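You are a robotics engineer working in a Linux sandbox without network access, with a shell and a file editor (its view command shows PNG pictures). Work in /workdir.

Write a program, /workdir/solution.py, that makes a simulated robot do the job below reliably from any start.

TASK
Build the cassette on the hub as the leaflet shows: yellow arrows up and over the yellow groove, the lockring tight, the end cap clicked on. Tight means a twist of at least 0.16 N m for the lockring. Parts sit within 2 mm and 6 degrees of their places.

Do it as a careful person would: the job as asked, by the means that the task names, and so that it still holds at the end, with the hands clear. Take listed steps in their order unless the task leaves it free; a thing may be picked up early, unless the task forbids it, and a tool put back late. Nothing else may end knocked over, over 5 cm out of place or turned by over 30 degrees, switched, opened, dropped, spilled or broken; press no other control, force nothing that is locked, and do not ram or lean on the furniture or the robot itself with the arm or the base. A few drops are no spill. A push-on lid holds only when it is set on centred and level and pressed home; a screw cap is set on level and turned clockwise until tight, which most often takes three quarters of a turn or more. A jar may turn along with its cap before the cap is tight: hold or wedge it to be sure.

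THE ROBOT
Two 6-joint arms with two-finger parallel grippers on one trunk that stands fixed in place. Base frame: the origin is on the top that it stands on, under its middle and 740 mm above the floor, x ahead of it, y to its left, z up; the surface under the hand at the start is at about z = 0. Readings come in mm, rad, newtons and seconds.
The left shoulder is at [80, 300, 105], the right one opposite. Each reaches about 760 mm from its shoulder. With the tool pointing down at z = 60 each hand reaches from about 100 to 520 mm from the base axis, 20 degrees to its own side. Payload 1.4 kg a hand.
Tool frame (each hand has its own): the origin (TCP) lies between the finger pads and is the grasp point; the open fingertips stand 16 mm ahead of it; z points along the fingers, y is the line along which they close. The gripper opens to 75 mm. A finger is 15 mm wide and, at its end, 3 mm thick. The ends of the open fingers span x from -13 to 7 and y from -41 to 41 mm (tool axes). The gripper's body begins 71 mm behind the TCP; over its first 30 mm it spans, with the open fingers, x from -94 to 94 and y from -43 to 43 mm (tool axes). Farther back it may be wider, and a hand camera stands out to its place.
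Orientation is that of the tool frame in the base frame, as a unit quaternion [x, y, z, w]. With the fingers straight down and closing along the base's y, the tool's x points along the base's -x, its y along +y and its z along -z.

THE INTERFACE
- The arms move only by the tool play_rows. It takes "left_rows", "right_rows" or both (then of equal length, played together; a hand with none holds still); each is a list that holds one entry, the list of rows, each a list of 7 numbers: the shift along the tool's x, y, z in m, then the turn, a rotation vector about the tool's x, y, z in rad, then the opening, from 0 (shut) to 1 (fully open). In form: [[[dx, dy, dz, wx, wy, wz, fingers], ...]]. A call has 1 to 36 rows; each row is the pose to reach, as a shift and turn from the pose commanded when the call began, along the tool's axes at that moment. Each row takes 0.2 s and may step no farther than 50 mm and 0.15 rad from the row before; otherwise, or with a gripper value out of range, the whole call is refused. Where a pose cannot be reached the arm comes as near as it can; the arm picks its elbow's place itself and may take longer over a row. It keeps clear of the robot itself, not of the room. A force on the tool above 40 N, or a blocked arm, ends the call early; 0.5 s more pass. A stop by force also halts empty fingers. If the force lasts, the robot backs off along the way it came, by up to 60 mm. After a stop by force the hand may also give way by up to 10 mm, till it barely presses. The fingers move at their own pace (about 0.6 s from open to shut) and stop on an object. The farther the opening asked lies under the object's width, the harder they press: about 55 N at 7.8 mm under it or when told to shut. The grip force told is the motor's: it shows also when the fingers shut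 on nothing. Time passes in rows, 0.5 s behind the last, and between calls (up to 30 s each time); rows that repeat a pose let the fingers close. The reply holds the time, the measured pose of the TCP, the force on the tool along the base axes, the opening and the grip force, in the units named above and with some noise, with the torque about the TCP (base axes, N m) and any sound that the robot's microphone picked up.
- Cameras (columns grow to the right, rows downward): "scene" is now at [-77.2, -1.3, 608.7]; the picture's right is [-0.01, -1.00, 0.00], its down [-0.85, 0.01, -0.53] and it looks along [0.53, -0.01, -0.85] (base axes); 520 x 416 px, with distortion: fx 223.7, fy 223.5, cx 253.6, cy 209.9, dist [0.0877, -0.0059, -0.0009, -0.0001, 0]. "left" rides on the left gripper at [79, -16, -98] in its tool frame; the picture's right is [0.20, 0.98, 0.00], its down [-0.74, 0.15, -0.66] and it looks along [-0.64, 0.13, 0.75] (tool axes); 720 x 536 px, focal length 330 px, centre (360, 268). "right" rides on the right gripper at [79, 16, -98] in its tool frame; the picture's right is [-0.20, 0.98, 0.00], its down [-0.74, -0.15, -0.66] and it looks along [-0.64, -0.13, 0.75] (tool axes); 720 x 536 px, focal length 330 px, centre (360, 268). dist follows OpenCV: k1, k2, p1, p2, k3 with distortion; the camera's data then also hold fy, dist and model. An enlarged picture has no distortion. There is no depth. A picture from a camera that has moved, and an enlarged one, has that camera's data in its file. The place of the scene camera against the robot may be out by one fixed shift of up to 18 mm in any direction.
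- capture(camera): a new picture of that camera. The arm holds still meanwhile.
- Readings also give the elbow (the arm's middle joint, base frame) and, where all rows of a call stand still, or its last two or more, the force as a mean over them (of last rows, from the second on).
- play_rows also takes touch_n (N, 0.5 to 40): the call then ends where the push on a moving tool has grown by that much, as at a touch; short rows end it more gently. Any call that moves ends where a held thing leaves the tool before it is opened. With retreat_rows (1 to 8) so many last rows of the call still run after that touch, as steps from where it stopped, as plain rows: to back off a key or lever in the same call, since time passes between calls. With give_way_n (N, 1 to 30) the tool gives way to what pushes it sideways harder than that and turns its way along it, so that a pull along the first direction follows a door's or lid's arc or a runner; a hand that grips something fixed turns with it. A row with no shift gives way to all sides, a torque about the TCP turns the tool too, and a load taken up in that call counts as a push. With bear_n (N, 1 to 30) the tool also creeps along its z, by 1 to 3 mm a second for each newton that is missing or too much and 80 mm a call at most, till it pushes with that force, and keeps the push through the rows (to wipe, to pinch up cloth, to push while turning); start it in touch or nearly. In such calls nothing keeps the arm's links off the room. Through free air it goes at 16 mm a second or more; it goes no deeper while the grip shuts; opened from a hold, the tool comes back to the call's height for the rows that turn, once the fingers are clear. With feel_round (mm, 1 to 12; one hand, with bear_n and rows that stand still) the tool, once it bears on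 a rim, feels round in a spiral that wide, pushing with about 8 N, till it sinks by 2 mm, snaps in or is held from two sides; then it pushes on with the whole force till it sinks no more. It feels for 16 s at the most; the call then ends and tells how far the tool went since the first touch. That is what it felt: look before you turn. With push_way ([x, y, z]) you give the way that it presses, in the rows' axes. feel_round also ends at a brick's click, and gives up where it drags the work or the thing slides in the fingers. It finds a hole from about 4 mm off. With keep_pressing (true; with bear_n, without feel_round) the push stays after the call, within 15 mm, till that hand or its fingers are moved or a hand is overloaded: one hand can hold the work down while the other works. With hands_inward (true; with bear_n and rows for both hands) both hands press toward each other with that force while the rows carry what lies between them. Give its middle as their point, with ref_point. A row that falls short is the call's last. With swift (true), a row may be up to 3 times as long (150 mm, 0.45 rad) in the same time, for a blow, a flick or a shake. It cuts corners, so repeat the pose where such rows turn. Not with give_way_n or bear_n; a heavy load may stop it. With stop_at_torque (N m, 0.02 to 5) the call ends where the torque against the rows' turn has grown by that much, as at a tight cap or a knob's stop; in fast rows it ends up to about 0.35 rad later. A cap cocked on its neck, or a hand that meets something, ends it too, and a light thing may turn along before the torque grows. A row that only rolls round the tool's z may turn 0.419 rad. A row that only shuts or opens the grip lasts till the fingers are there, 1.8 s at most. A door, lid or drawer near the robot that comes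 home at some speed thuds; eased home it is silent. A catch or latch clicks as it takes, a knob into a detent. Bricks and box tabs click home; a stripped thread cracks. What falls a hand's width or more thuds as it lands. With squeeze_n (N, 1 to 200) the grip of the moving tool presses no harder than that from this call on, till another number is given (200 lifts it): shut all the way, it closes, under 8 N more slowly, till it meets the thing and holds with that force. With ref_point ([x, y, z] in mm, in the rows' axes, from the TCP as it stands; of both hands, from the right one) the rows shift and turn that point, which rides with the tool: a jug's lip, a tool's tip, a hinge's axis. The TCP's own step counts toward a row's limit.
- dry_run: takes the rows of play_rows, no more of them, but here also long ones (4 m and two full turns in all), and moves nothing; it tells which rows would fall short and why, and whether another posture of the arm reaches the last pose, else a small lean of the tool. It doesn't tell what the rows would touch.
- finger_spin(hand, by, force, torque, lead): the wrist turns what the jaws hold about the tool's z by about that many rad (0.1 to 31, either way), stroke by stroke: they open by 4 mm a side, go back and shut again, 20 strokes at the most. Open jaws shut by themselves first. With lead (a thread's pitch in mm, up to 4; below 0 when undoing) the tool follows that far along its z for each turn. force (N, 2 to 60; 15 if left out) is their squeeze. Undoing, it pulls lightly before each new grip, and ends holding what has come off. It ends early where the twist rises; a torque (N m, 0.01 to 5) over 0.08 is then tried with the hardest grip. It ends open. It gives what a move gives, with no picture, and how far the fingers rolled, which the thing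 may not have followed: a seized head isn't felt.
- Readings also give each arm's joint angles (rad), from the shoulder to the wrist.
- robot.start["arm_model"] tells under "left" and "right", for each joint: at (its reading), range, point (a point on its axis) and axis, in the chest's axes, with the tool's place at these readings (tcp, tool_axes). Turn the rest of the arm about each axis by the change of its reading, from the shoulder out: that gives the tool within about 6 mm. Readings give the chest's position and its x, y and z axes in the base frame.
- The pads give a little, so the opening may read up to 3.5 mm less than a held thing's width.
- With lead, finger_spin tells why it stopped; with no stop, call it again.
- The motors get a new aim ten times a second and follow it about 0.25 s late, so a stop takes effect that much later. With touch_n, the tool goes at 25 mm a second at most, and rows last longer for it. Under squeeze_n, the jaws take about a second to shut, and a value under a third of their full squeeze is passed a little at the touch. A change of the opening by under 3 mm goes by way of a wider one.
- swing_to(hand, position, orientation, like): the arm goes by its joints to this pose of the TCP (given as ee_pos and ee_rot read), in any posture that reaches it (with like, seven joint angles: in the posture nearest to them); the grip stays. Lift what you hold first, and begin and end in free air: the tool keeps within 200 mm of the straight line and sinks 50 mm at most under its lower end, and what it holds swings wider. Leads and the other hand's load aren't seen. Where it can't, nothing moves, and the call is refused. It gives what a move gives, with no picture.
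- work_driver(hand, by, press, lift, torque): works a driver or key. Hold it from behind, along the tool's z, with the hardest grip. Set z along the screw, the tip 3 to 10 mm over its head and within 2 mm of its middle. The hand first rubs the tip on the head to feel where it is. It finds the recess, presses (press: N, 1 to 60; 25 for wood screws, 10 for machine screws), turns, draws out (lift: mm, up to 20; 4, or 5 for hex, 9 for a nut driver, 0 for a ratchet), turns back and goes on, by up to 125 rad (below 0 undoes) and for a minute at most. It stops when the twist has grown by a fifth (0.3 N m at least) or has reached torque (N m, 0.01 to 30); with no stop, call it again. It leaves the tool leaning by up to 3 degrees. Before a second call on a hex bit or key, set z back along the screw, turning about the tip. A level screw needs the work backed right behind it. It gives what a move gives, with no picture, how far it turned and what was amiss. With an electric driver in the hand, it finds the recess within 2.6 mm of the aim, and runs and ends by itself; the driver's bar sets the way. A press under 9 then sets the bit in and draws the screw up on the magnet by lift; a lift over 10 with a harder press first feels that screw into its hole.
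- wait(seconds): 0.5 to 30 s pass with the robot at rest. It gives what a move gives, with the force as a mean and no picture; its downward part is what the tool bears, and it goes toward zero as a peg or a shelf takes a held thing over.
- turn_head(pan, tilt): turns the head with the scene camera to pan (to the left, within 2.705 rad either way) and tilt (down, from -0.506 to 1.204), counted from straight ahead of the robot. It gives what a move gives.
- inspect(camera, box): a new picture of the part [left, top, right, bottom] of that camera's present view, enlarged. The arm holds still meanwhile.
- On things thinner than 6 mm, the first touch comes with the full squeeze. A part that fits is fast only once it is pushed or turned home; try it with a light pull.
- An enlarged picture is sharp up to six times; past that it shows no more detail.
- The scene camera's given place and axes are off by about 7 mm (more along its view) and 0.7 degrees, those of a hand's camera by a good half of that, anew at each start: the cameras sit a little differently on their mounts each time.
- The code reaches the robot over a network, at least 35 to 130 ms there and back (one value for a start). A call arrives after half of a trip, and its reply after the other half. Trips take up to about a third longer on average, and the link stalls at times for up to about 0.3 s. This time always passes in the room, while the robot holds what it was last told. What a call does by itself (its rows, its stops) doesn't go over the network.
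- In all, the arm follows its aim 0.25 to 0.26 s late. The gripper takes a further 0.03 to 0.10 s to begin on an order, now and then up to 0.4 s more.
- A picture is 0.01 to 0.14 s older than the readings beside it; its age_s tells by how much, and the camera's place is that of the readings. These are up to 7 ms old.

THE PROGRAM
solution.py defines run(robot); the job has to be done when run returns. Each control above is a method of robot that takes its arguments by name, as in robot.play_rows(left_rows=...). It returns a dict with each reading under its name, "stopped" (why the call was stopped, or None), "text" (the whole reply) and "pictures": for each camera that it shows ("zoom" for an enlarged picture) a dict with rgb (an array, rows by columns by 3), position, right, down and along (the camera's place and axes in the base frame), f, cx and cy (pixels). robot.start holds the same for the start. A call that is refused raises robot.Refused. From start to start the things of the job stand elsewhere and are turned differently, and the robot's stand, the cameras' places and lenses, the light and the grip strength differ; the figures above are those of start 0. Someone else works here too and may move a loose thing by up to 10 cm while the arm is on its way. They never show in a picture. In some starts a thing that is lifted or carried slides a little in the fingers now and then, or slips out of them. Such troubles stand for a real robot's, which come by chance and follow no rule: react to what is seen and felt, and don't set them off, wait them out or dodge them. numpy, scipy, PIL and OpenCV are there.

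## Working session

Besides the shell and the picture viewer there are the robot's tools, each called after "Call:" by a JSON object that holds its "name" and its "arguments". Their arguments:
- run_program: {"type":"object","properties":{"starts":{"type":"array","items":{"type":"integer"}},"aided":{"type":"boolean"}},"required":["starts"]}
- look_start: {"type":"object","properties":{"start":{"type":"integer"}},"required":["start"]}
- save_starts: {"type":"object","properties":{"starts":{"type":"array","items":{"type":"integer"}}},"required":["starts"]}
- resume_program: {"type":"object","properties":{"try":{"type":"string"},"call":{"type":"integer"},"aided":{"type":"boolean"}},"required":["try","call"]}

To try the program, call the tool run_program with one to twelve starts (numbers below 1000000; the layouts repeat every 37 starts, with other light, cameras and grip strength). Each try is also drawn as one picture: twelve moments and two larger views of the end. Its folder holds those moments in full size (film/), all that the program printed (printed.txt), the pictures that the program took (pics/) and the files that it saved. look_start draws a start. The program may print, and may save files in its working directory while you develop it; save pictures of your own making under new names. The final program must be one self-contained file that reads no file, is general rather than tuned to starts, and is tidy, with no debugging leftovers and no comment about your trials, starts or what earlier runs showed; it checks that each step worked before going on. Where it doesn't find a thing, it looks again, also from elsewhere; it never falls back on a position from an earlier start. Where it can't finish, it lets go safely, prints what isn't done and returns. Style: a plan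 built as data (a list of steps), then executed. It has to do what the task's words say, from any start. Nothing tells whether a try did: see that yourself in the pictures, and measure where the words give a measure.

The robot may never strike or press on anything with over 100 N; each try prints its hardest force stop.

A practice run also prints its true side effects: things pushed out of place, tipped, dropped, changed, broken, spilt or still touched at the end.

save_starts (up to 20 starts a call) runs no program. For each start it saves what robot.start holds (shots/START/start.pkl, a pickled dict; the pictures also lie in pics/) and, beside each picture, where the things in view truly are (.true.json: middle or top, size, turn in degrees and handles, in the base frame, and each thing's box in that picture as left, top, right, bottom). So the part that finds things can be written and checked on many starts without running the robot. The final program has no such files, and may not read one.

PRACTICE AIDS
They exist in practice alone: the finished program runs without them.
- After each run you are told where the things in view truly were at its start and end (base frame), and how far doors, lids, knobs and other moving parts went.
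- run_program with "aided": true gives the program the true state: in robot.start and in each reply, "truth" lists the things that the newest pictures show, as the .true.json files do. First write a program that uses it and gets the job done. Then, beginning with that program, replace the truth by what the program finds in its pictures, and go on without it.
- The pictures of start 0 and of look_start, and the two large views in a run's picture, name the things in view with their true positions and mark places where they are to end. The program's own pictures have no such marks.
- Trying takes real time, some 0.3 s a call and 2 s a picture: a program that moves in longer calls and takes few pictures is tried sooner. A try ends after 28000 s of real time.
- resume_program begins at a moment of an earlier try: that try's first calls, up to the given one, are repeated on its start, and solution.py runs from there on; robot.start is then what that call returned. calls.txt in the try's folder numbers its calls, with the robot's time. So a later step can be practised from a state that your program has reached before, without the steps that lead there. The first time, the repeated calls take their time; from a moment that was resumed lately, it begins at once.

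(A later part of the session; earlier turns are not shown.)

```bash
cd /workdir/src; cat e_arm.py f_cell.py; cat ../t9.py ../t6.py
```

```text
# ---------------------------------------------------------------------------------------- arms

FULL_OPENING, SLIT, CAMERA_BALL = 75.0, 8.0, 18.5
STIFFNESS = np.array([80.0, 80.0, 80.0, 10.0, 10.0, 10.0])
LINK_BALLS = np.array(
    [(0, 0, 0, 35, 50), (0, 20, 0, 105, 48), (1, 0, 0, 264, 48), (2, 245, 0, 60, 42), (3, 30, 0, 25, 36),
     (3, 74, 0, 50, 38), (4, 0, 0, 0, 36), (4, 30, 0, 0, 32), (6, -44, 0, -112, 31)]
    + [(1, 0, 0, z, 38) for z in (55, 105, 155, 205)] + [(2, x, 0, 58, 36) for x in (15, 60, 105, 150, 195)]
    + [(6, x, y, -82, 19) for x in (-14, -44, -74) for y in (-25, 0, 25)])
FINGER_BALLS = np.array(
    [(1, 1.5, 13, 3), (-4, 1.5, 13, 3), (0, 2, 6, 4), (-8, 2, 6, 4), (-1, 3, -4, 5), (-15, 3, -4, 5), (-3, 6, -17, 7),
     (-22, 6, -17, 7), (-6, 9, -35, 10), (-32, 9, -35, 10), (-10, 14, -56, 14), (-48, 14, -56, 14)])


def pose_of(position, quaternion):
    return frame(position, Rotation.from_quat(quaternion).as_rotvec())


def camera_pose(data):
    T = frame(data["position"])
    T[:3, :3] = Rotation.from_matrix(np.c_[data["right"], data["down"], data["along"]]).as_matrix()
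    return T


class Camera(Node):
    def __init__(self, belief, name, parent, value, sigma, data):
        super().__init__(belief, parent, value, sigma)
        self.name, self.gains = name, balance(data["rgb"])
        self.focal, self.centre = float(data["f"]), np.array([data["cx"], data["cy"]], float)
        self.size = np.array(np.shape(data["rgb"])[1::-1])
        self.barrel = float(data["dist"][0]) if "dist" in data else 0.0

    def shows(self, point):
        seen = apply(inv(self.pose()), point)
        return seen[2] > 40 and (np.abs(seen[:2]) / seen[2] * self.focal < self.size / 2 - 25).all()

    def box(self, point, radius):
        """The part of the view that shows a ball."""
        seen = apply(inv(self.pose()), point)
        way = seen[:2] / max(seen[2], 1)
        half = np.clip(self.focal * radius / max(seen[2], 1) * np.sqrt(1 + way @ way) / self.size[1], 1 / 12, 0.5) * self.size
        middle = np.clip(self.centre + self.focal * way * (1 + self.barrel * (way @ way)), half, self.size - half)
        return [float(edge) for edge in (*(middle - half), *(middle + half))]


class Arm:
    """One arm. Goals are true poses; the commands lead them by what the soft joints lag."""

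    def __init__(self, cell, name, side):
        self.cell, self.name, self.side = cell, name, side
        start = cell.robot.start
        read = pose_of(start[name + "_ee_pos"], start[name + "_ee_rot"])
        self.tool = Joints(cell.belief, side, inverse(side, read)[0])
        data = start["pictures"][name]
        self.camera = Camera(cell.belief, name, self.tool, inv(read) @ camera_pose(data), spread((2.5, 2.5, 5), 0.35), data)
        self.fingers = Thing(cell.belief, name + " fingers", FingerShape(), self.tool, np.eye(4), spread(0, 0))
        self.aim, self.aim_known, self.held, self.hold = self.tool.q, False, None, None
        self.note(start, True)
        self.opening = min(self.width, FULL_OPENING)

    def note(self, reply, moved):
        read = pose_of(reply[self.name + "_ee_pos"], reply[self.name + "_ee_rot"])
        change = offset(forward(self.side, self.tool.q), read)
        if moved or norm(change[:3]) > 0.3 or norm(change[3:]) > 0.004:
            self.tool.moved_to(inverse(self.side, read)[0])
        self.width, self.grip = reply[self.name + "_width"], reply[self.name + "_gripper_force"]
        self.force, self.torque = (np.array(reply[self.name + key]) for key in ("_contact_force", "_wrist_torque"))

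    def pose(self):
        return self.tool.pose()

    def solve(self, poses):
        """True joint angles for tool poses, and the room that the motors keep to their limits."""
        q, room = inverse(self.side, poses)
        read = q - (self.tool.true() - self.tool.q)
        return q, np.minimum(room + 0.04, np.minimum(read - LOW, HIGH - read).min(-1))

    def balls(self, q, width=None, loaded=True):
        """Centres and radii of balls that stand for the arm and what it holds."""
        width = self.width if width is None else width
        x, y, z = self.camera.value[:3, 3]
        extra = [(x, y, z, CAMERA_BALL), (x - 30, y, z - 5, 8), (x - 55, y, z - 10, 8)]
        extra += [(x, sense * (y + width / 2), z, radius) for x, y, z, radius in FINGER_BALLS for sense in (-1, 1)]
        if self.held and loaded:
            shape = self.held.shape
            rim = apply(self.held.value, level(circle(shape.radius - 2, 12)[0], shape.height / 2))
            extra += [(*point, max(2, shape.height / 2)) for point in rim]
        balls = np.vstack([LINK_BALLS, np.c_[np.full(len(extra), 6), extra]])
        frames = links(self.side, q)[..., balls[:, 0].astype(int), :3, :]
        return (frames[..., :3] @ balls[:, 1:4, None])[..., 0] + frames[..., 3], balls[:, 4], balls[:, 0]

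    def hand_balls(self, width):
        """The balls of the empty hand, in the tool's frame."""
        centres, radii, link = self.balls(self.tool.q, width, False)
        return apply(inv(forward(self.side, self.tool.q)), centres[link == 6]), radii[link == 6]

    def hides(self, points, eye, q=None):
        """Which points the arm hides from an eye."""
        q = self.tool.true() if q is None else q
        tool, (centres, radii, _) = inv(forward(self.side, q)), self.balls(q)
        bulky = (radii > 30) | (radii == CAMERA_BALL) & (norm(centres - eye) > 5)
        hidden = behind_balls(points, eye, centres[bulky], radii[bulky])
        points, eye, gap = apply(tool, points), apply(tool, eye), self.width / 2
        for sense in (-1, 1):
            finger = np.array([(0, -sense, 0, 0.3 - gap), (1, 0, 0, 6.5), (0, 0, 1, 17.5), (0, 0, -1, 72),
                               (-1, 0, 0.78, 20.5), (0, sense, 0.42, gap + 9.5)])
            hidden |= behind_planes(points, eye, finger)
        return hidden | behind_planes(points, eye, box((-90, -gap - 38, -92), (7, gap + 38, -58)))

    def call(self, control, **arguments):
        reply = getattr(self.cell.robot, control)(**arguments)
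        for arm in self.cell.arms:
            arm.note(reply, arm is self)
        self.cell.sounds += [line for line in reply["text"].splitlines() if line.startswith("heard")]
        return reply

    def resume(self):
        """Makes the commanded pose known again by commanding one."""
        q = np.clip(self.tool.q, LOW + 0.01, HIGH - 0.01)
        T = forward(self.side, q)
        self.call("swing_to", hand=self.name, position=T[:3, 3].tolist(), like=np.insert(q, 2, 0).tolist(),
                  orientation=Rotation.from_matrix(T[:3, :3]).as_quat().tolist())
        self.aim, self.aim_known = q, True

    def play(self, aims, opening=None, **options):
        """Commands a list of joint angles, one a row. Returns the last reply."""
        if not self.aim_known:
            self.resume()
        self.opening = self.opening if opening is None else float(np.clip(opening, 0, FULL_OPENING))
        aims = np.vstack([self.aim, np.clip(aims, LOW + 0.004, HIGH - 0.004)])
        aims = np.vstack([np.linspace(a, b, 2 + int(self.rows_needed(a, b, 47, 0.145)))[1:] for a, b in zip(aims, aims[1:])])
        for first in range(0, len(aims), 36):
            begin = forward(self.side, self.aim)
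            rows = [[*(offset(begin, T) * np.repeat([0.001, 1], 3)).tolist(), self.opening / FULL_OPENING]
                    for T in forward(self.side, aims[first:first + 36])]
            reply = self.call("play_rows", **{self.name + "_rows": [rows]}, **options)
            self.aim = aims[first:first + 36][-1]
            if reply["stopped"] or "out of reach" in reply["text"]:
                self.aim, self.aim_known = self.tool.q, "now the measured" in reply["text"]
                break
        for arm in self.cell.arms:
            if arm.held and f"({arm.name} hand): the held thing left" in reply["text"]:
                part, arm.held = arm.held, None
                part.attach(self.cell.table, spread(0, 0))
                raise Missing(part)
        return reply

    def rows_needed(self, start, end, mm, rad):
        T = forward(self.side, np.linspace(start, end, 11))
        steps = inv(T[:-1]) @ T[1:]
        return 10 * max(norm(steps[:, :3, 3]).max() / mm, Rotation.from_matrix(steps[:, :3, :3]).magnitude().max() / rad)

    def ramp(self, start, end, step):
        """Joint angles for rows from one posture to another, eased at both ends."""
        count = max(self.rows_needed(start, end, step, 0.135), np.abs(end - start).max() / 0.2)
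        speeds = np.r_[0.4, np.ones(int(np.ceil(count))), 0.5, 0.2] if count > 1 else np.ones(1)
        return start + (end - start) * (np.cumsum(speeds) / speeds.sum())[:, None]

    def follow(self, postures, opening=None):
        """Goes through true postures in free air."""
        stops = [self.aim] + [self.tool.reading_for(q) for q in postures]
        reply = self.play(np.vstack([self.ramp(a, b, 42) for a, b in zip(stops, stops[1:])]), opening)
        return self.aim_known and not reply["stopped"]

    def travel(self, goal, opening=None, ignore=()):
        """Goes to a posture or a tool pose on a way that is clear."""
        q = goal if goal.ndim == 1 else inverse(self.side, goal)[0]
        width = max(self.width, 0 if opening is None else opening)
        for _ in range(3):
            if self.follow(self.cell.route(self, q, width, ignore), opening):
                return
        raise Trouble(f"the {self.name} arm was stopped on its way")

    def aims_for(self, poses, gain=1.0):
        """Commands for true poses near the present one, keeping the present lead."""
        q, room = self.solve(np.array(poses))
        if room.min() < -0.01:
            raise Trouble(f"the {self.name} arm does not reach far enough")
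        return self.aim + gain * (np.array([self.tool.reading_for(one) for one in q]) - self.tool.q)

    def glide(self, goal, step=10.0, opening=None, **options):
        """Moves the tool on a straight line."""
        here = self.pose()
        way = offset(here, goal)
        count = int(max(1, np.ceil(norm(way[:3]) / step), np.ceil(norm(way[3:]) / 0.1)))
        return self.play(self.aims_for([between(here, goal, (k + 1) / count) for k in range(count)]), opening, **options)

    def lean(self, forces, point, q=None):
        """By how much the commands must lead the soft joints to push a point with these forces."""
        motions = joint_motions(self.side, links(self.side, self.tool.true() if q is None else q))
        levers = (motions[:3] + np.cross(motions[3:].T, point).T) / 1000
        return np.asarray(forces) @ levers / STIFFNESS

    def settle(self, goal, mm=0.5, degrees=0.5, point=np.eye(4), tries=6):
        """Corrects the command until a frame that rides with the tool has come to its goal."""
        for _ in range(tries):
            miss = offset(self.pose() @ point, goal)
            if norm(miss[:3]) < mm and np.degrees(norm(miss[3:])) < degrees:
                return True
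            self.play(self.aims_for([goal @ inv(point)], 0.65))
        return False

    def fingers_to(self, opening, **options):
        return self.play([self.aim] * 2, opening, **options)


# ---------------------------------------------------------------------------------- work place

JOINT_COSTS = np.array([2, 2, 1.5, 1, 0.7, 0.4])


def block_distance(points, blocks):
    """Distance from points to the nearest of some blocks."""
    beyond = np.abs(points[:, None] - blocks[:, :3]) - blocks[:, 3:6]
    flat = np.hypot(beyond[..., 0].clip(0), beyond[..., 1].clip(0)) + beyond[..., :2].max(-1).clip(None, 0) - blocks[:, 6]
    return (np.hypot(flat.clip(0), beyond[..., 2].clip(0)) + np.maximum(flat, beyond[..., 2]).clip(None, 0)).min(1)


class Cell:
    """The robot, the things around it and what is believed about them."""

    def __init__(self, robot):
        self.robot, self.belief, self.random = robot, Belief(), np.random.default_rng(1)
        self.right, self.left = self.arms = Arm(self, "right", 1), Arm(self, "left", -1)
        data = robot.start["pictures"]["scene"]
        self.head = Node(self.belief, None, camera_pose(data), spread(0, 0))
        self.scene = Camera(self.belief, "scene", self.head, np.eye(4), spread((7, 7, 11), 0.6), data)
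        self.table = Node(self.belief, None, np.eye(4), spread((0, 0, 2), (0.05, 0.05, 0)))
        self.things, self.sounds = [], []
        self.add("head post", post_shape(), self.table, np.eye(4), spread(0, 0))

    def add(self, name, shape, parent, value, sigma):
        self.things.append(Thing(self.belief, name, shape, parent, value, sigma))
        return self.things[-1]

    def other(self, arm):
        return self.left if arm is self.right else self.right

    # ---- seeing

    def hidden(self, points, eye, thing):
        hidden = np.zeros(len(points), bool)
        if not isinstance(thing.shape, FingerShape) and len(points):
            for arm in self.arms:
                hidden |= arm.hides(points, eye)
            for cover in self.things:
                local = inv(cover.pose())
                if cover is not thing and cover.shape.rings and not cover.lost:
                    hidden |= behind_rings(apply(local, points), apply(local, eye), cover.shape.rings)
                if cover is not thing and cover.shape.screen is not None:
                    hidden |= behind_planes(apply(local, points), apply(local, eye), cover.shape.screen)
        return hidden

    def picture(self, camera, point=None, radius=None):
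        """A picture of the whole view, or of a ball around a point."""
        box = [0, 0, *map(int, camera.size)] if point is None else camera.box(point, radius)
        data = self.robot.inspect(camera=camera.name, box=box)["pictures"]["zoom"]
        if camera is self.scene:
            self.head.value = camera_pose(data)
        return Picture(data, camera)

    def fit(self, pictures, things, least=None):
        """Corrects the belief by pictures, unless one of the things in least matches worse than
        its value there. Returns whether it did."""
        kept = self.belief.keep()
        self.quality = refine(self.belief, pictures, things, self.hidden, self.random)
        if any(self.quality[thing] < value for thing, value in (least or {}).items()):
            self.belief.restore(kept)
            return False
        return True

    def covered(self, picture, height=0.0, screens=()):
        """A mask of the places in a picture where an arm or one of some screens hides a level."""
        (columns, rows), eye = picture.size // 6, picture.camera.pose()[:3, 3]
        points = picture.ground(grid(np.arange(columns), np.arange(rows)) * 6 + 3, height)
        mask = np.any([arm.hides(points, eye) for arm in self.arms] + [
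            behind_planes(apply(inv(thing.pose()), points), apply(inv(thing.pose()), eye), thing.shape.screen) for thing in screens], 0)
        return cv2.resize(cv2.dilate(np.uint8(mask.reshape(columns, rows).T), np.ones((3, 3))), tuple(map(int, picture.size))) > 0

    def scan(self, picture, shape, poses, covered=False):
        """How well the colours of a shape show in a picture, for each of many poses (0 to 1)."""
        scores = []
        for colour, spots, wanted in shape.spots:
            pixels = picture.project(apply(poses, spots))
            shown = picture.sample(np.where(covered, 0.5, cv2.blur(picture.colour(colour), (5, 5))), pixels)
            scores.append(((shown if wanted else 1 - shown) * picture.inside(pixels)).mean(-1))
        return np.prod(scores, 0)

    def viewpoint(self, arm, point, distance, way, play=20.0, avoid=(), radius=20.0):
        """A posture from which the hand's camera sees a point and a radius around it past the shut
        fingers, from about a distance and a direction. The other arm may be in the postures in avoid."""
        count, random, way, other = 16000, self.random, unit(np.asarray(way, float)), self.other(arm)
        ways = unit(way + random.normal(size=(count, 3)) * random.uniform(0.05, 0.9, (count, 1)))
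        ranges = distance * (0.85 + 1.3 * random.random(count) ** 2)
        eyes = np.tile(np.eye(4), (count, 1, 1))
        across = unit(np.cross(ways, random.normal(size=(count, 3))))
        eyes[:, :3] = np.stack([across, np.cross(across, ways), -ways, point + ways * ranges[:, None]], -1)
        aside, below = random.uniform(-25, 25, count), random.uniform(17, 28, count)
        q, room = arm.solve(eyes @ rx(-below) @ ry(aside) @ inv(arm.camera.value))
        cost = (np.degrees(np.arccos(np.clip(ways @ way, -1, 1))) / play + 3 * np.abs(np.log(ranges / distance))
                + 0.25 * norm(q - arm.tool.true()) + np.abs(aside) / 60 + 2 * (0.3 - room).clip(0))
        others, able = list(avoid) or [other.tool.true()], np.flatnonzero((room > 0.08) & (ways[:, 2] > 0.25))
        hidden = np.mean([other.hides(eyes[able, :3, 3], spot, posture) for posture in others
                          for spot in point + level(circle(radius, 6)[0], 0)], 0)
        cost = cost[able] + 8 * hidden
        best, order = (np.inf, None), np.argsort(cost)
        for some in np.array_split(order, 1 + len(order) // 100):
            if not len(some) or cost[some[0]] > best[0]:
                break
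            gaps = self.clearance(arm, q[able[some]], SLIT, others=others)
            total = np.where(gaps > 14, cost[some] + 0.25 * (28 - gaps).clip(0), np.inf)
            if total.min() < best[0]:
                best = total.min(), q[able[some[total.argmin()]]]
        if best[1] is None:
            raise Trouble(f"the {arm.name} camera finds no free view")
        return best[1]

    # ---- keeping clear

    def clearance(self, arm, postures, width=None, ignore=(), others=None):
        """The least distance of an arm from the table, the things, its own base and the other arm.
        That one may be in any of the postures in others; with none, it makes way as far as it can."""
        centres, radii, link = arm.balls(postures, width, arm.held not in ignore)
        moving = link > 0
        base = norm(centres[:, link > 3, None] - centres[:, None, link < 2]) - radii[link > 3, None] - radii[link < 2]
        centres, radii = centres[:, moving], radii[moving]
        gaps = centres[..., 2] - self.table.pose()[2, 3] + (0 if self.table not in ignore else 1e3)
        other = self.other(arm)
        for thing in self.things:
            if thing.shape.bulk and thing not in ignore and not thing.lost and thing is not arm.held and thing is not other.held:
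                blocks, local = np.array(thing.shape.bulk), apply(inv(thing.pose()), centres)
                reach = (np.abs(blocks[:, :3]) + blocks[:, 3:6] + blocks[:, 6:] * [1, 1, 0]).max(0)
                near = (np.abs(local) < reach + 45 + radii[:, None]).all(-1)
                gaps[near] = np.minimum(gaps[near], block_distance(local[near], blocks))
        gaps = np.minimum((gaps - radii).min(1), base.min((1, 2)) + 11)
        shoulder = np.array([(70, -300 * other.side, 125)]), np.array([62])
        for theirs, sizes, *_ in [other.balls(q) for q in ([other.tool.true()] if others is None else others)] or [shoulder]:
            gaps = np.minimum(gaps, (distances(centres, theirs) - radii[:, None] - sizes).min((1, 2)))
        return np.minimum(gaps, 45)

    def route(self, arm, goal, width, ignore=()):
        """Postures that lead to a goal with room to spare. Random trees grow from both ends until
        they meet; the room asked for shrinks the longer that takes."""
        ends = np.array([arm.tool.true(), goal])
        end_gaps, end_poses = self.clearance(arm, ends, width, ignore), forward(arm.side, ends)

        def reach(start, end):
            """How far the straight way is free, and whether all of it is."""
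            q = np.linspace(start, end, 3 + int(norm((end - start) * JOINT_COSTS) * 14))
            away = norm(forward(arm.side, q)[:, None, :3, 3] - end_poses[:, :3, 3])
            free = self.clearance(arm, q, width, ignore) >= np.minimum((end_gaps - 2 + 0.006 * margin * away).min(1), margin)
            return (end, True) if free.all() else (q[max(0, free.argmin() - 2)], False)

        def grow(tree, target):
            way = tree[norm((np.array([way[-1] for way in tree]) - target) * JOINT_COSTS).argmin()]
            q, arrived = reach(way[-1], target)
            tree.append(way + [q])
            return arrived

        exits, room = arm.solve(np.array([shift(0, 0, up) @ T @ shift(0, 0, -back) for up, back in ((50, 0), (0, 50), (60, 40), (110, 0))
                                          for T in end_poses]))
        hints = np.vstack([ends[::-1], np.where(room[:, None] > 0.05, exits, np.tile(ends, (4, 1))),
                           [np.r_[q[0], folded, q[4:]] for folded in ((-0.3, 1.4, 0.9), (-0.9, 2.0, 0.8)) for q in ends]])
        trees = [[ends[0]]], [[ends[1]]]
        for k, margin in enumerate(np.geomspace(1, 0.002, 1500) * 22 + 8):
            target = hints[k] if k < len(hints) else (
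                self.random.dirichlet([1.6 / len(hints)] * len(hints)) @ hints + self.random.normal(size=6) * min(0.1 + k / 500, 0.5))
            target = target if k < len(hints) else np.clip(target, np.maximum(LOW + 0.12, [-9, -9, 0.6, -9, -9, -9]), HIGH - 0.12)
            grow(trees[k % 2], target)
            if grow(trees[1 - k % 2], trees[k % 2][-1][-1]):
                way = np.array(trees[0][-1] + trees[1][-1][-2::-1])
                stops, way = [ends[0]], np.linspace(way[:-1], way[1:], 4, axis=1)[:, 1:].reshape(-1, 6)
                while len(way):
                    far = next((n for n in range(len(way) - 1, 0, -1) if reach(stops[-1], way[n])[1]), 0)
                    stops, way = stops + [way[far]], way[far + 1:]
                return stops[1:]
        raise Trouble(f"the {arm.name} arm finds no free way")
exec(open('load.py').read())
j=undump('runs/027_start47/'+sys.argv[1]);j.__class__=Job;part=j.parts['end cap'];part.lost=False
print(part.pose()[:3,3],part.pose()[:3,2],'rack',j.rack.pose()[:3,3],'leaflet',j.leaflet.pose()[:3,3],j.leaflet.pose()[:3,1],'table',j.table.pose()[2,3])
a=j.left
for nm,g in (('tops',placing_grips(part.shape)),('unders',underside_grips(part.shape))):
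    P=np.array([part.pose()@g.poses,part.pose()@g.backed_off(20),shift(0,0,30)@part.pose()@g.poses]);q,room=a.solve(P);ok=np.flatnonzero(room.min(0)>0.0)
    c=np.array([j.clearance(a,r[ok],g.opening,(part,),[]) for r in q]);ks=np.argsort(-(c-np.array([1.5,8,8])[:,None]).min(0))[:6]
    for k in ks:
        who=[t.name for t in j.things+[j.table] if t is not j.table and t is not part and min(j.clearance(a,q[:,ok[k]],g.opening,(part,t),[])-c[:,k])<1e9 and max(j.clearance(a,q[:,ok[k]],g.opening,(part,t),[])-c[:,k])>0.01]
        print(nm,g.styles[ok[k]],'room',room[:,ok[k]],'clear',c[:,k],'z',P[0,ok[k],:3,2],'x',P[0,ok[k],:3,0],who)
exec(open('load.py').read())
import re
LOGF=open('/tmp/t6.txt','w');Cell.fit=_fit
def cases(runs):
  for run in runs:
    L=open(f'runs/{run}/dev.txt').read().split('\n')
    for i,l in enumerate(L):
        if '>> identify' in l:
            m=next((x for x in L[i+1:i+4] if ' fit ' in x),None)
            if m: yield run,'%04d'%int(m.split()[0])
if __name__=='__main__':
  ims=[]
  for run,tag in cases(sys.argv[2:]):
    j,pics,th,least=loadfit(run,tag);j.__class__=Job;part=th[0];p=pics[0]
    if part.name!='end cap': continue
    for t in j.things: t.lost=getattr(t,'lost',False)
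    reshape(j)
    seed=shift(*part.pose()[:3,3]);kept=j.belief.keep();qs=[]
    for pose,sigma,b in j.guesses(p,part,seed):
        part.put(j.table,inv(j.table.pose())@pose,sigma);ok=j.recognise(p,part);qs.append((j.quality[part]+b if ok else 0,part.pose(),overlay(p,[part],j.hidden) if ok else p.rgb));j.belief.restore(kept)
    o=np.argsort([-q[0] for q in qs]);best=qs[o[0]]
    other=next((qs[k] for k in o if qs[k][1][:3,2]@best[1][:3,2]<0.7),None)
    s='%s %s %s up%.2f dn%.2f best%.2f'%(run[9:],tag,part.name[:4],qs[0][0],qs[1][0],best[0]);print(len(ims),s,best[1][:3,3].round(),best[1][:3,2],'next %.2f'%other[0],other[1][:3,2],flush=True)
    im=cv2.resize(np.ascontiguousarray(best[2][68:468,160:560]),(260,260),interpolation=cv2.INTER_AREA);cv2.putText(im,str(len(ims)),(3,18),0,.6,(255,255,255),2);ims.append(im)
  ims+=[ims[0]*0]*(-len(ims)%6);Image.fromarray(np.vstack([np.hstack(ims[k:k+6]) for k in range(0,len(ims),6)])).save(sys.argv[1])
```

View /tmp/m.png

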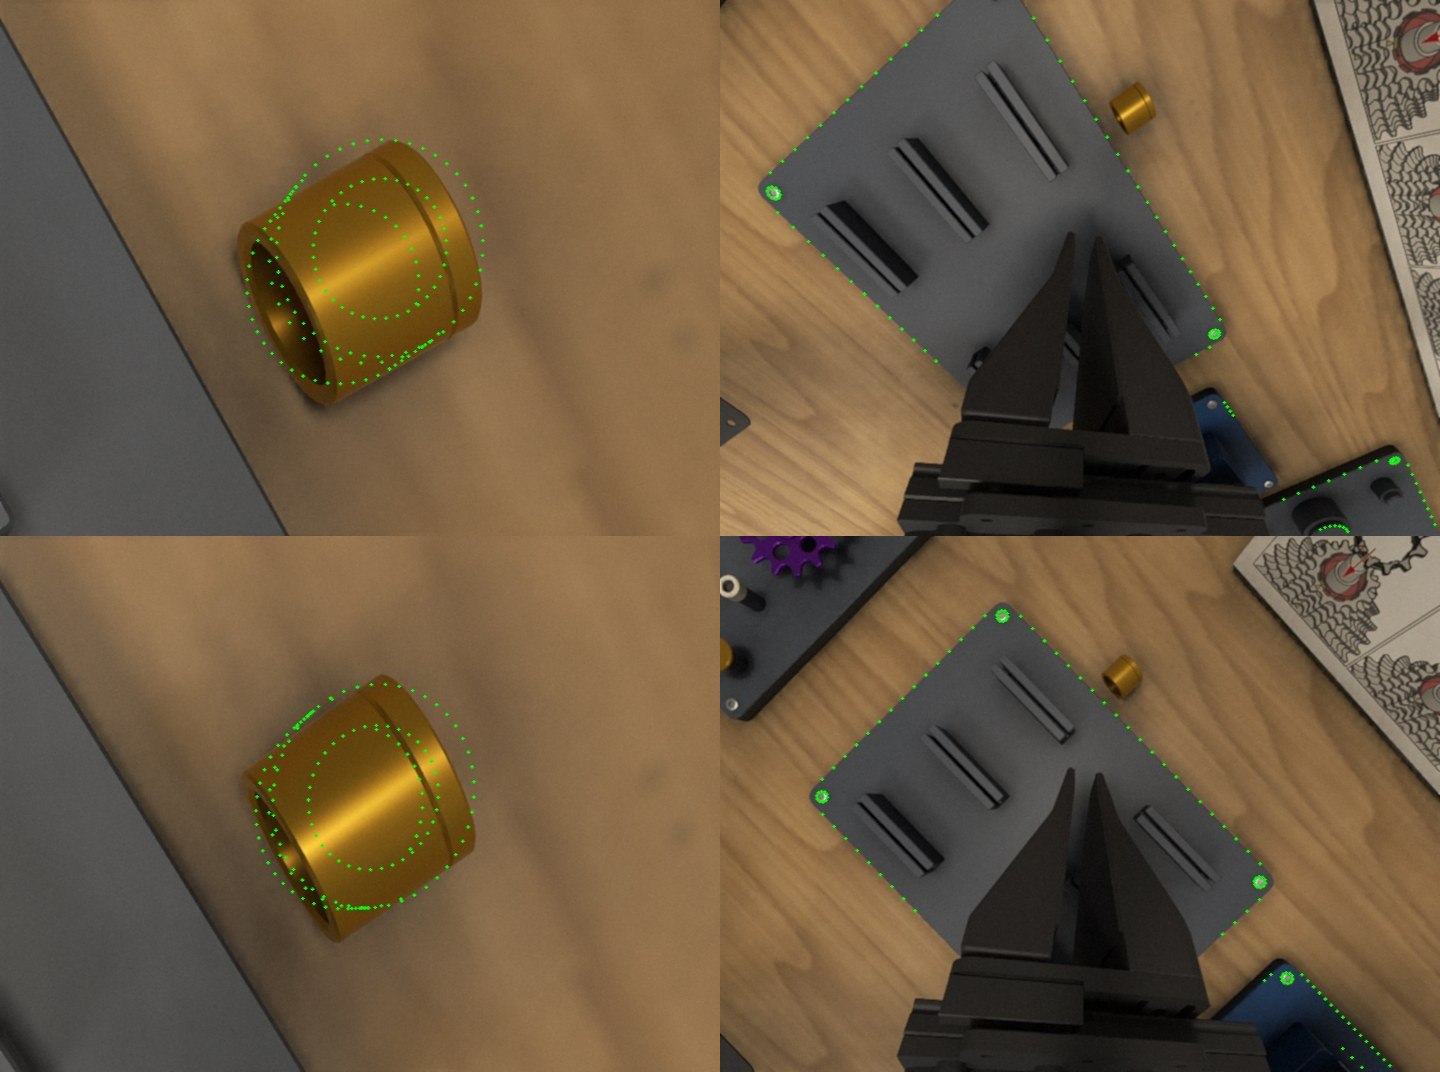

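```bash
cd /workdir; cat src/c_shapes.py | sed -n 1,280p; cat devlog.py load.py
```

```text
# -------------------------------------------------------------------------------------- shapes

def circle(radius, count, centre=(0, 0)):
    """Points and outward normals of a circle; a negative radius makes a bore."""
    angles = (np.arange(count) + 0.5) * 2 * np.pi / count
    normals = np.c_[np.cos(angles), np.sin(angles)]
    return centre + abs(radius) * normals, np.sign(radius) * normals


def polyline(corners, step):
    """Points and normals along a line that has the material on its left."""
    corners = np.asarray(corners, float)
    points, normals = [], []
    for a, b in zip(corners, corners[1:]):
        count = max(1, round(norm(b - a) / step))
        points += [a + (b - a) * (k + 0.5) / count for k in range(count)]
        normals += [unit(b - a)[::-1] * [1, -1]] * count
    return np.array(points), np.array(normals)


def rectangle(x, y, step, corner=8.0):
    points, normals = polyline([(-x, -y), (x, -y), (x, y), (-x, y), (-x, -y)], step)
    straight = (np.abs(points) < [x - corner, y - corner]).any(1)
    return points[straight], normals[straight]


def around(line, angles):
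    """Copies of a line, turned about the origin."""
    turns = rz(np.asarray(angles))[:, :2, :2]
    return tuple(np.concatenate(part @ np.swapaxes(turns, 1, 2)) for part in line)


def level(points, z):
    return np.c_[points, np.full(len(points), float(z))]


def box(low, high):
    """A box as a list of planes (outward normal, distance)."""
    return np.c_[np.vstack([np.eye(3), -np.eye(3)]), np.r_[high, -np.asarray(low, float)]]


def behind_rings(points, eye, rings):
    """Which points are hidden by upright hollow cylinders (x, y, inner, outer, bottom, top)."""
    x, y, inner, outer, bottom, top = np.asarray(rings, float).T[..., None]
    way = eye - points
    climb = np.where(np.abs(way[:, 2]) < 1e-6, 1e-6, way[:, 2])
    a, b = (bottom + 0.2 - points[:, 2]) / climb, (top - 0.2 - points[:, 2]) / climb
    first, last = np.maximum(np.minimum(a, b), 0.5 / norm(way)), np.minimum(np.maximum(a, b), 1)
    dx, dy = points[:, 0] - x, points[:, 1] - y
    nearest = np.clip(-(dx * way[:, 0] + dy * way[:, 1]) / (norm(way[:, :2]) ** 2 + 1e-9), first, last)
    radii = [np.hypot(dx + t * way[:, 0], dy + t * way[:, 1]) for t in (nearest, first, last)]
    return ((first < last) & (radii[0] < outer - 0.2) & (np.maximum(*radii[1:]) > inner + 0.2)).any(0)


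def behind_planes(points, eye, planes):
    """Which points are hidden by a convex body."""
    outside = points @ planes[:, :3].T - planes[:, 3]
    rate = (eye - points) @ planes[:, :3].T
    cut = -outside / np.where(np.abs(rate) < 1e-9, 1e-9, rate)
    return np.where(rate < 0, cut, 0).max(1).clip(0) < np.where(rate >= 0, cut, 1).min(1).clip(None, 1)


def behind_balls(points, eye, centres, radii):
    way = eye - points
    part = np.clip(((centres[:, None] - points) * way).sum(-1) / norm(way) ** 2, 0, 1)
    return (norm(points + part[..., None] * way - centres[:, None]) < radii[:, None]).any(0)


class Shape:
    """A thing's upright walls, the rings that it fills and its coloured spots. Its bulk, which the
    arms keep clear of, is a list of blocks: (middle, half size, radius added in x and y)."""

    teeth, threaded = 0, False

    def __init__(self, slack=(0.06, 0.1)):
        self.walls, self.rings, self.spots, self.bulk, self.screen = [], [], [], [], None
        self.slack = spread(*slack)

    def wall(self, line, bottom, top, foot=True):
        self.walls.append((*line, bottom, top, foot))
        return self

    def tube(self, outer, bottom, top, inner=0.0, centre=(0, 0), foot=True, step=2.5):
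        self.rings.append((*centre, inner or -1, outer, bottom, top))
        if inner:
            self.wall(circle(-inner, round(6.3 * inner / step), centre), bottom, top, foot)
        return self.wall(circle(outer, max(10, round(6.3 * outer / step)), centre), bottom, top, foot)

    def block(self, bottom, top, radius=0.0, centre=(0, 0), half=(0, 0)):
        self.bulk.append((*centre, (bottom + top) / 2, *half, (top - bottom) / 2, radius))
        return self

    def spot(self, colour, points, z, wanted=True):
        self.spots.append((colour, level(points, z), wanted))
        return self

    def outline(self, eye):
        """Points on the edges that face the eye, with their tangents and outward normals."""
        found = []
        for points, normals, bottom, top, foot in self.walls:
            facing = ((eye[:2] - points) * normals).sum(1)
            along = level(normals[:, ::-1] * [-1, 1], 0)
            for z, open_to_eye, wanted in ((top, eye[2] > top, True), (bottom, eye[2] < bottom, foot)):
                seen = wanted & (open_to_eye | (facing > 0))
                found.append(np.hstack([level(points, z), along, level(normals, 0)])[seen])
        for x, y, _, radius, bottom, top in self.rings:
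            away = eye[:2] - (x, y)
            if top - bottom > 4.5 and norm(away) > 1.5 * radius:
                half = np.degrees(np.arccos(radius / norm(away)))
                for out in around([unit(away)[None]], [-half, half])[0]:
                    found.append([[*((x, y) + radius * out), z, 0, 0, 1, *out, 0]
                                  for z in np.linspace(bottom + 1.5, top - 1.5, min(6, round((top - bottom) / 2.5)))])
        found = np.vstack(found)
        tall = [ring for ring in self.rings if ring[5] - ring[4] > 4.5]
        if tall:
            found = found[~behind_rings(found[:, :3], eye, tall)]
        return found[:, :3], found[:, 3:6], found[:, 6:]


class FingerShape(Shape):
    """The edges of the open fingers as the hand's own camera sees them."""

    INNER = [(-8.7, 38.25, 13.6), (-14.3, 37.65, 5.0), (-19.3, 37.85, -0.3), (-27.2, 38.3, -9.4)]
    OUTER = [(5.1, 42.5, 3.0), (5.25, 44.85, -10.8), (5.3, 46.9, -16.9), (5.3, 54.5, -34.6)]

    def __init__(self):
        super().__init__((0.1, 0.05))
        edges = []
        for corners, out in ((np.array(self.INNER), -1), (np.array(self.OUTER), 1)):
            edges += [[*(a + (b - a) * t), *unit(b - a), 0, out, 0]
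                      for a, b in zip(corners, corners[1:]) for t in np.linspace(0.1, 0.9, 6)]
        self.edges = np.vstack([edges, np.array(edges) * np.tile([1, -1, 1], 3)])
        self.spots = [("black", self.edges[::2, :3] + k * self.edges[::2, 6:], k < 0) for k in (-1.2, 1.5)]

    def outline(self, eye):
        return self.edges[:, :3], self.edges[:, 3:6], self.edges[:, 6:]


def plate_shape(x, y, colour, slack):
    """A base plate with a screw in each corner."""
    shape = Shape(slack).wall(rectangle(x, y, (x + y) / 20), 0, PLATE, foot=False).block(0, PLATE, half=(x, y))
    for centre in grid([7.7 - x, x - 7.7], [7.7 - y, y - 7.7]):
        shape.wall(circle(3.25, 10, centre), PLATE, PLATE + 0.3, foot=False)
    shape.spot(colour, rectangle(x - 7, y - 7, (x + y) / 10)[0], PLATE)
    return shape.spot(colour, rectangle(x + 9, y + 9, (x + y) / 10)[0], PLATE, False)


def stand_shape():
    shape = plate_shape(42, 60, "blue", (0.25, 0.15))
    shape.tube(28.6, 91.6, 94.6, foot=False, step=5)
    shape.spot("red", circle(13, 10)[0], 125)
    shape.rings += [(0, 0, -1, 29, 8, 45), (0, 0, -1, 19, 45, 102)]
    return shape.block(0, 30, half=(23, 30)).block(36, 46, 29).block(30, 102, 22).block(88, 96, 29)


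def freehub_shape():
    """The splined body and the axle's end; the origin is the middle of the body's top."""
    shape = Shape().tube(9.45, -5, 3.0, foot=False, step=1.5).tube(7.4, 3.0, 11.05, foot=False, step=1.5)
    shape.wall(circle(6.4, 30), 11.05, 12.05, foot=False).wall(circle(-15.0, 54), -5, 0, foot=False)
    ribs = np.array([(14.3, 30.7)] + [(angle - 10.7, angle + 10.7) for angle in range(60, 320, 40)] + [(329.3, 345.7)]) + 180
    shape.wall(arcs(17.1, ribs), -36.2, -0.6, foot=False).tube(20.1, -39.2, -36.2, foot=False, step=3)
    shape.rings.append((0, 0, 15.0, 17.2, -36.2, -0.5))
    shape.block(-39, 0, 17.2).block(0, 12, 7.4)
    return shape.spot("red", circle(15.5, 24)[0], 0).spot("red", circle(5, 8)[0], 12, False)


def tray_shape():
    shape = plate_shape(131, 135, "grey", (0.25, 0.1))
    for centre in POSTS:
        shape.tube(14.45, 24, 27.7, centre=centre, foot=False, step=4)
        shape.block(0, 24, 19.8, centre).block(24, 27.7, 14.5, centre)
    return shape.block(0, 18, 14, (48, 35)).block(18, 23, 11, (48, 35)).block(0, 21, 8, (106, 105))


def post_feet_shape():
    shape = Shape()
    for centre in POSTS:
        shape.tube(19.8, PLATE, 24, centre=centre)
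    return shape.tube(14, PLATE, 17, centre=(48, 35))


def rack_shape():
    shape = plate_shape(85, 117.6, "grey", (0.25, 0.1))
    for centre in SLOTS.values():
        shape.block(0, 21, centre=centre, half=(7, 35))
    return shape


def leaflet_shape():
    """The origin is the middle of the lower edge; x runs up the sheet."""
    width, height = LEAFLET
    shape = Shape((1, 0.3)).block(-12, 0, centre=(height / 2, 0), half=(height / 2, width / 2))
    shape.screen = box((0, -width / 2, -4), (height, width / 2, -1))
    points, normals = rectangle(height / 2, width / 2, 15)
    shape.wall((points + (height / 2, 0), normals), -1, 0, foot=False)
    for margin in (-7, 12):
        shape.spot("white", rectangle(height / 2 + margin, width / 2 + margin, 25)[0] + (height / 2, 0), 0, margin < 0)
    return shape


def post_shape():
    """The pole that carries the head; it leans back."""
    return Shape().block(0, 110, 48).block(110, 250, 32, (-12, 0)).block(250, 450, 45, (-50, 0)).block(450, 700, 65, (-85, 0))


def neighbours_shape():
    """The room that the work places on either side take up, from the foot of the hub."""
    shape = Shape().block(0, 55, centre=(150, 790), half=(290, 400)).block(0, 140, centre=(280, 790), half=(220, 400))
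    shape.block(0, 135, centre=(200, -945), half=(290, 400))
    return shape.block(0, 330, centre=(370, 830), half=(220, 400)).block(0, 330, centre=(400, -1005), half=(220, 400))


def polar(radius, degrees):
    return np.stack([radius * np.cos(np.radians(degrees)), radius * np.sin(np.radians(degrees))], -1)


def arcs(radius, spans, step=6.0):
    """Points and normals on arcs of a circle; a negative radius makes a bore."""
    angles = np.concatenate([np.linspace(a + 2, b - 2, max(2, round((b - a) / step))) for a, b in spans])
    return polar(abs(radius), angles), polar(np.sign(radius), angles)


def flanks(radius, spans):
    """The radial sides of splines."""
    angles = np.ravel(spans)
    return polar(radius, angles), polar(1, angles + np.tile([-90, 90], len(spans)))


def ring_shape(radius, height, teeth=0, entry=-0.5, engaged=-4.0, colour=None):
    """A part that goes on the hub. The origin is the middle of its underside, which first meets
    the hub at the height entry and is surely on it at the height engaged."""
    shape = Shape().block(0, height, radius)
    shape.radius, shape.height, shape.teeth, shape.colour = radius, height, teeth, colour
    shape.entry, shape.engaged = entry, engaged
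    return shape


def sprocket_shape(teeth, collar=0.0):
    """The x axis runs through the yellow arrow."""
    pitch, half, top = 6.35 / np.sin(np.pi / teeth), 180 / teeth, collar + SHEET
    seat = (pitch, 0) - polar(4.15, np.array([60, 30, 0]))
    corner = seat[0] + np.arange(2, 6, 0.01)[:, None] * polar(1, -30)
    flank = apply(rz(half), level(np.vstack([corner[np.abs(norm(corner) - pitch - 2).argmin()], seat]), 0))[:, :2]
    tooth = polyline(np.vstack([flank[::-1] * [1, -1], flank]), 2.2)
    tabs = np.array([(-12.5, 12.5)] + [(angle - 7.5, angle + 7.5) for angle in range(40, 360, 40)])
    gaps = np.c_[tabs[:, 1], np.r_[tabs[1:, 0], 347.5]]
    shape = ring_shape(pitch + 2, top, teeth).wall(around(tooth, 2 * half * np.arange(teeth)), collar, top)
    for line in (arcs(-16.45, tabs), arcs(-17.75, gaps), flanks(17.1, tabs)):
        shape.wall(line, 0, top, foot=False)
    shape.rings.append((0, 0, 16.4, pitch + 1.5, collar, top))
    return shape.spot("yellow", grid([19.8, 20.5] if teeth < 14 else [21, 22.5], [-0.6, 0, 0.6]), top + 0.05)


def spacer_shape():
    return ring_shape(21.3, SPACER).tube(21.3, 0, SPACER, inner=17.65, step=2)


def lockring_shape():
    shape = ring_shape(20, 12, entry=0, engaged=0.4, colour="purple")
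    shape.wall(circle(19.4, 60), 11, 12, foot=False).wall(circle(19.9, 40), 5, 5.1)
    shape.wall(circle(-11.5, 36), 0, 12).wall(circle(14.5, 40), 0, 1)
    shape.rings += [(0, 0, 11.5, 19.6, 5, 12), (0, 0, 11.5, 14.5, 0, 5)]
    shape.threaded = True
    return shape.spot("purple", circle(15.5, 24)[0], 12).spot("purple", circle(26, 24)[0], 11, False)


def cap_shape():
    shape = ring_shape(9.5, 16, entry=12, engaged=9.5, colour="yellow")
    shape.wall(circle(9.45, 46), 0, 16).wall(circle(9.45, 30), 12.4, 12.4, foot=False)
    shape.wall(circle(-6.1, 36), 16, 16, foot=False).wall(circle(-7.7, 36), 0, 0, foot=False)
    shape.rings += [(0, 0, 7.7, 9.45, 0, 16), (0, 0, 6.1, 9.45, 11.4, 16)]
    return shape.spot("yellow", circle(7.8, 20)[0], 16).spot("yellow", circle(8.5, 12)[0], 1)


PLATE, SHEET, SPACER, BORE, TOP = 7.7, 1.6, 2.35, 17.3, 141.2
POSTS = [(x, y) for x in (-96, -24, 48) for y in (105, 35, -35, -105) if (x, y) != (48, 35)]
SLOTS = {25: (55, 57.5), 23: (55, -57.5), 21: (0, -57.5), 19: (-55, 57.5), 17: (0, 57.5), 15: (-55, -57.5)}
LEAFLET, LEAN = (426, 305), 31
import pickle,os,time,sys
from PIL import Image
np.set_printoptions(precision=2,suppress=True,linewidth=190)
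class Spy:
    def __init__(s,r,n=0): s.r=r;s.start=r.start;s.n=n;s.Refused=r.Refused;s.log=[];s.pics=[]
    def __getattr__(s,k):
        def f(**a):
            s.n+=1;t=time.time();rep=getattr(s.r,k)(**a)
            s.log.append((s.n,k,a,{x:v for x,v in rep.items() if x!='pictures'},time.time()-t))
            for p in rep.get('pictures',{}).values(): s.lastpic=(s.n,p)
            if rep.get('stopped'): note('STOPPED',k,rep['stopped'])
            if k!='inspect':
                for l in rep['text'].split('\n'):
                    if (':' not in l[:24] and 'allow a turn' not in l) or 'sound' in l or 'heard' in l: note('  text:',l[:300])
            return rep
        return f
SPY=None;LOGF=None;QUIET=True
def note(*a):
    global LOGF
    if LOGF is None: LOGF=open('dev.txt','w')
    print(SPY.n if SPY else '',*a,file=LOGF,flush=True)
class Pk(pickle.Pickler):
    def persistent_id(s,o):
        if isinstance(o,Spy): return 'ROBOT'
        if isinstance(o,type) and globals().get(o.__name__) is o and o.__module__==Spy.__module__: return o.__name__
        if isinstance(o,Picture): return 'PIC'
class Un(pickle.Unpickler):
    def persistent_load(s,k): return SPY if k=='ROBOT' else None if k=='PIC' else globals()[k]
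def dump(o,f):
    with open(f,'wb') as h: Pk(h).dump(o)
def undump(f): return Un(open(f,'rb')).load()
def overlay(pic,things,hidden):
    im=pic.rgb.copy()
    for t in things:
        s=Sight(pic,t,hidden)
        for u,v in pic.pixels(apply(s.view(),s.points)): cv2.circle(im,(int((u-.5)*16),int((v-.5)*16)),18,(0,255,0),-1,cv2.LINE_AA,4)
    return im
_fit=Cell.fit;_picture=Cell.picture
def picture(self,*a,**k):
    p=_picture(self,*a,**k);p.n=SPY.n;p.data={x:v for x,v in SPY.lastpic[1].items() if x!='rgb'};os.makedirs('raw',exist_ok=True);cv2.imwrite(f'raw/{p.n:04d}.png',p.rgb[...,::-1],[cv2.IMWRITE_PNG_COMPRESSION,1]);return p
def fit(self,pictures,things,least=None):
    t=time.time();os.makedirs('fit',exist_ok=True);tag=f'fit/{pictures[-1].n:04d}'
    while os.path.exists(tag+'.pkl'): tag+='b'
    dump((self,[(p.n,p.data,p.camera) for p in pictures],things,least),tag+'.pkl')
    cam=pictures[0].camera;before=[inv(cam.pose())@x.pose() for x in things]
    ok=_fit(self,pictures,things,least)
    note('fit',[p.camera.name+'x%.1f'%(p.focal/p.camera.focal) for p in pictures],'OK' if ok else 'REJECTED',' '.join('%s q%.2f d%.1f/%.1f'%(x.name[:9],self.quality[x],norm(offset(b,inv(cam.pose())@x.pose())[:3]),np.degrees(norm(offset(b,inv(cam.pose())@x.pose())[3:]))) for x,b in zip(things,before) if self.quality[x]),'t%.1f'%(time.time()-t))
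    Image.fromarray(np.hstack([cv2.resize(overlay(p,things,self.hidden),(720,536)) for p in pictures])).save(tag+'.jpg',quality=88)
    return ok
Cell.fit=fit;Cell.picture=picture
def spy(robot,n=0):
    global SPY
    SPY=Spy(robot,n);return SPY
def finish(): pickle.dump(SPY.log,open('calls.pkl','wb'))
def status(j):
    for a in j.arms: note(a.name,'off',np.degrees(a.tool.value[:6]),'sag',np.degrees(a.tool.value[6:12]),'rest',np.degrees(a.tool.value[12:]),'sd',np.degrees(np.sqrt(np.diag(j.belief.cover)[a.tool.rows][:6])))
    for t in j.fixtures+[j.leaflet]: note(t.name,t.pose()[:3,3],np.degrees(offset(np.eye(4),t.pose())[3:]))
def resumed(robot):
    f=open('/workdir/resume.txt').read().split()[0];spy(robot,int(f.split('ck')[-1].split('.')[0]));j=undump('/workdir/runs/'+f)
    if 'Job' in globals(): j.__class__=Job
    if 'reshape' in globals(): reshape(j)
    return j
def loadpic(run,n,d,cam):
    d=dict(d);d['rgb']=np.array(Image.open(f'/workdir/runs/{run}/raw/{n:04d}.png').convert('RGB'));p=Picture(d,cam);p.n=n;p.data=d;return p
def loadfit(run,tag):
    j,ps,th,least=undump(f'/workdir/runs/{run}/fit/{tag}.pkl');return j,[loadpic(run,*p) for p in ps],th,least
def deg(o): return np.r_[o[:3],np.degrees(o[3:])]
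def reshape(j):
    for t in j.things: t.shape.screen=getattr(t.shape,'screen',None)
    j.leaflet.shape=leaflet_shape();j.things[0].shape=post_shape()
    old=[t for t in j.things if t.name.startswith('next work')]
    for t in old: t.shape=Shape()
    old[0].shape=neighbours_shape();old[0].parent=j.stand
    if 'lockring' not in j.parts:
        for key, shape in (("lockring", lockring_shape()), ("end cap", cap_shape())):
            j.parts[key] = j.add(key, shape, j.table, np.eye(4), spread(0, 0));j.parts[key].lost = True
    if not hasattr(j,'sounds'):
        j.sounds=[];j.add('feet of the posts',post_feet_shape(),j.tray,np.eye(4),spread(0,0))
        for t in j.things: t.unread=False;t.lost=getattr(t,'lost',False)
        for a in j.arms: a.hold=None
    j.hub.shape=freehub_shape();j.tray.shape=tray_shape();j.stand.shape=stand_shape();j.rack.shape=rack_shape()
    for k,t in j.parts.items():
        if k[0]=='s': t.shape=spacer_shape()
        elif k=='lockring': t.shape=lockring_shape()
        elif k=='end cap': t.shape=cap_shape()
        elif k[0] in '12': t.shape=sprocket_shape(int(k),SPACER if int(k)<13 else 0)
_play=Arm.play;LAG=[]
def play(self,aims,opening=None,**o):
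    a0,q0=self.aim,self.tool.q;r=_play(self,aims,opening,**o);LAG.append((SPY.n,self.side,a0,q0,np.array(aims),self.tool.q,self.force,self.torque,o))
    note('   play',self.name[0],len(aims),'lag',np.degrees(np.array(aims)[-1]-self.tool.q),'F',self.force,'w',self.width,'g',self.grip,o or '',np.r_[self.cell.error(self.held)] if self.held and hasattr(self.cell,'error') and norm(self.cell.error(self.held)[0])<45 else '');return r
Arm.play=play
def finish(): pickle.dump(SPY.log,open('calls.pkl','wb'));pickle.dump(LAG,open('lag.pkl','wb'))
def ck(j): dump(j,f'ck{SPY.n}.pkl');note('CHECKPOINT')
_watch=Stacking.watch
def watch(self,part,*a,**k):
    b=np.r_[self.error(part)];g=part.value;_watch(self,part,*a,**k)
    note('WATCH',part.name,b,'->',np.r_[self.error(part)],'dG',deg(offset(g,part.value)))
Stacking.watch=watch
def traced(cls,name,ckpt=False):
    f=getattr(cls,name)
    def g(self,*a,**k):
        if ckpt: ck(self)
        note('>>',name,*[getattr(x,'name',x if isinstance(x,str) else '') for x in a],'t',next((c[3]['clock'] for c in SPY.log[::-1] if 'clock' in c[3]),0) if SPY else 0);r=f(self,*a,**k)
        if isinstance(r,(bool,np.bool_)): note('<<',name,r)
        return r
    g.__name__=name;setattr(cls,name,g)
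for c,n in((Handling,'take'),(Handling,'hand_over'),(Stacking,'bring'),(Stacking,'thread'),(Stacking,'let_down'),(Stacking,'seated'),(Finding,'find'),(Finding,'examine'),(Finding,'identify'),(Handling,'stand_up'),(Handling,'set_down'),(Handling,'pass_on'),(Handling,'scoop'),(Handling,'put_aside'),(Handling,'read_in_hand'),(Handling,'read_arrow'),(Handling,'withdraw'),(Stacking,'press'),(Closing,'take_ring'),(Closing,'push_home'),(Job,'lies_on_hub')): traced(c,n)
import traceback
def clock(): return next((c[3]['clock'] for c in SPY.log[::-1] if 'clock' in c[3]),0)
def report(step,e):
    where=[f.name for f in traceback.extract_tb(e.__traceback__) if f.name!='g'][2:]
    print(SPY.n,step.__name__,e,'/'.join(where));note('TROUBLE',step.__name__,e,where)
    if not isinstance(e,Trouble): print(''.join(traceback.format_exception(e)[-3:]))
Job.report=staticmethod(report)
_perform=Job.perform
def perform(self,step,*a):
    self.at=(step.__name__,*a);ck(self);note('=====',*self.at,'t',clock());ok=_perform(self,step,*a)
    if step.__name__=='calibrate': status(self)
    return ok
Job.perform=perform
_stroke=Closing.stroke
def stroke(self,arm,push):
    r=_stroke(self,arm,push);note('STROKE',arm.name,push,r,'h',self.height(self.parts['lockring']),[c[3][arm.name+'_wrist_torque'][2] for c in SPY.log[-7:] if 'clock' in c[3]]);return r
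Closing.stroke=stroke
_identify=Finding.identify
def identify(self,arm,part,seed):
    _identify(self,arm,part,seed);note('IDENT',part.name,'seed',seed[:3,3],'lost' if part.lost else (part.pose()[:3,3],part.pose()[:3,2],'yaw',round(np.degrees(np.arctan2(part.pose()[1,0],part.pose()[0,0]))),'unread',part.unread))
Finding.identify=identify
_withdraw=Handling.withdraw
def withdraw(self):
    e=sys.exc_info()[1];where=[f.name for f in traceback.extract_tb(e.__traceback__) if f.name!='g'] if e else ''
    note('WITHDRAW after',e,where)
    if where and where[0]!='perform': print(SPY.n,' (',e,'/'.join(where),')')
    _withdraw(self)
Handling.withdraw=withdraw
_run=run
def run(robot):
    t=time.time()
    try: _run(spy(robot))
    finally: finish();print('real',round(time.time()-t),'clock',clock())
def go_on(j):
    names=[(s.__name__,*a) for s,*a in PLAN]
    for step in PLAN[names.index(j.at):]:
        if not j.perform(*step): print('GAVE UP',j.at);break
import glob
for _f in sorted(glob.glob('/workdir/src/*.py'))+['/workdir/devlog.py']: exec(compile(open(_f).read(),_f,'exec'))
```

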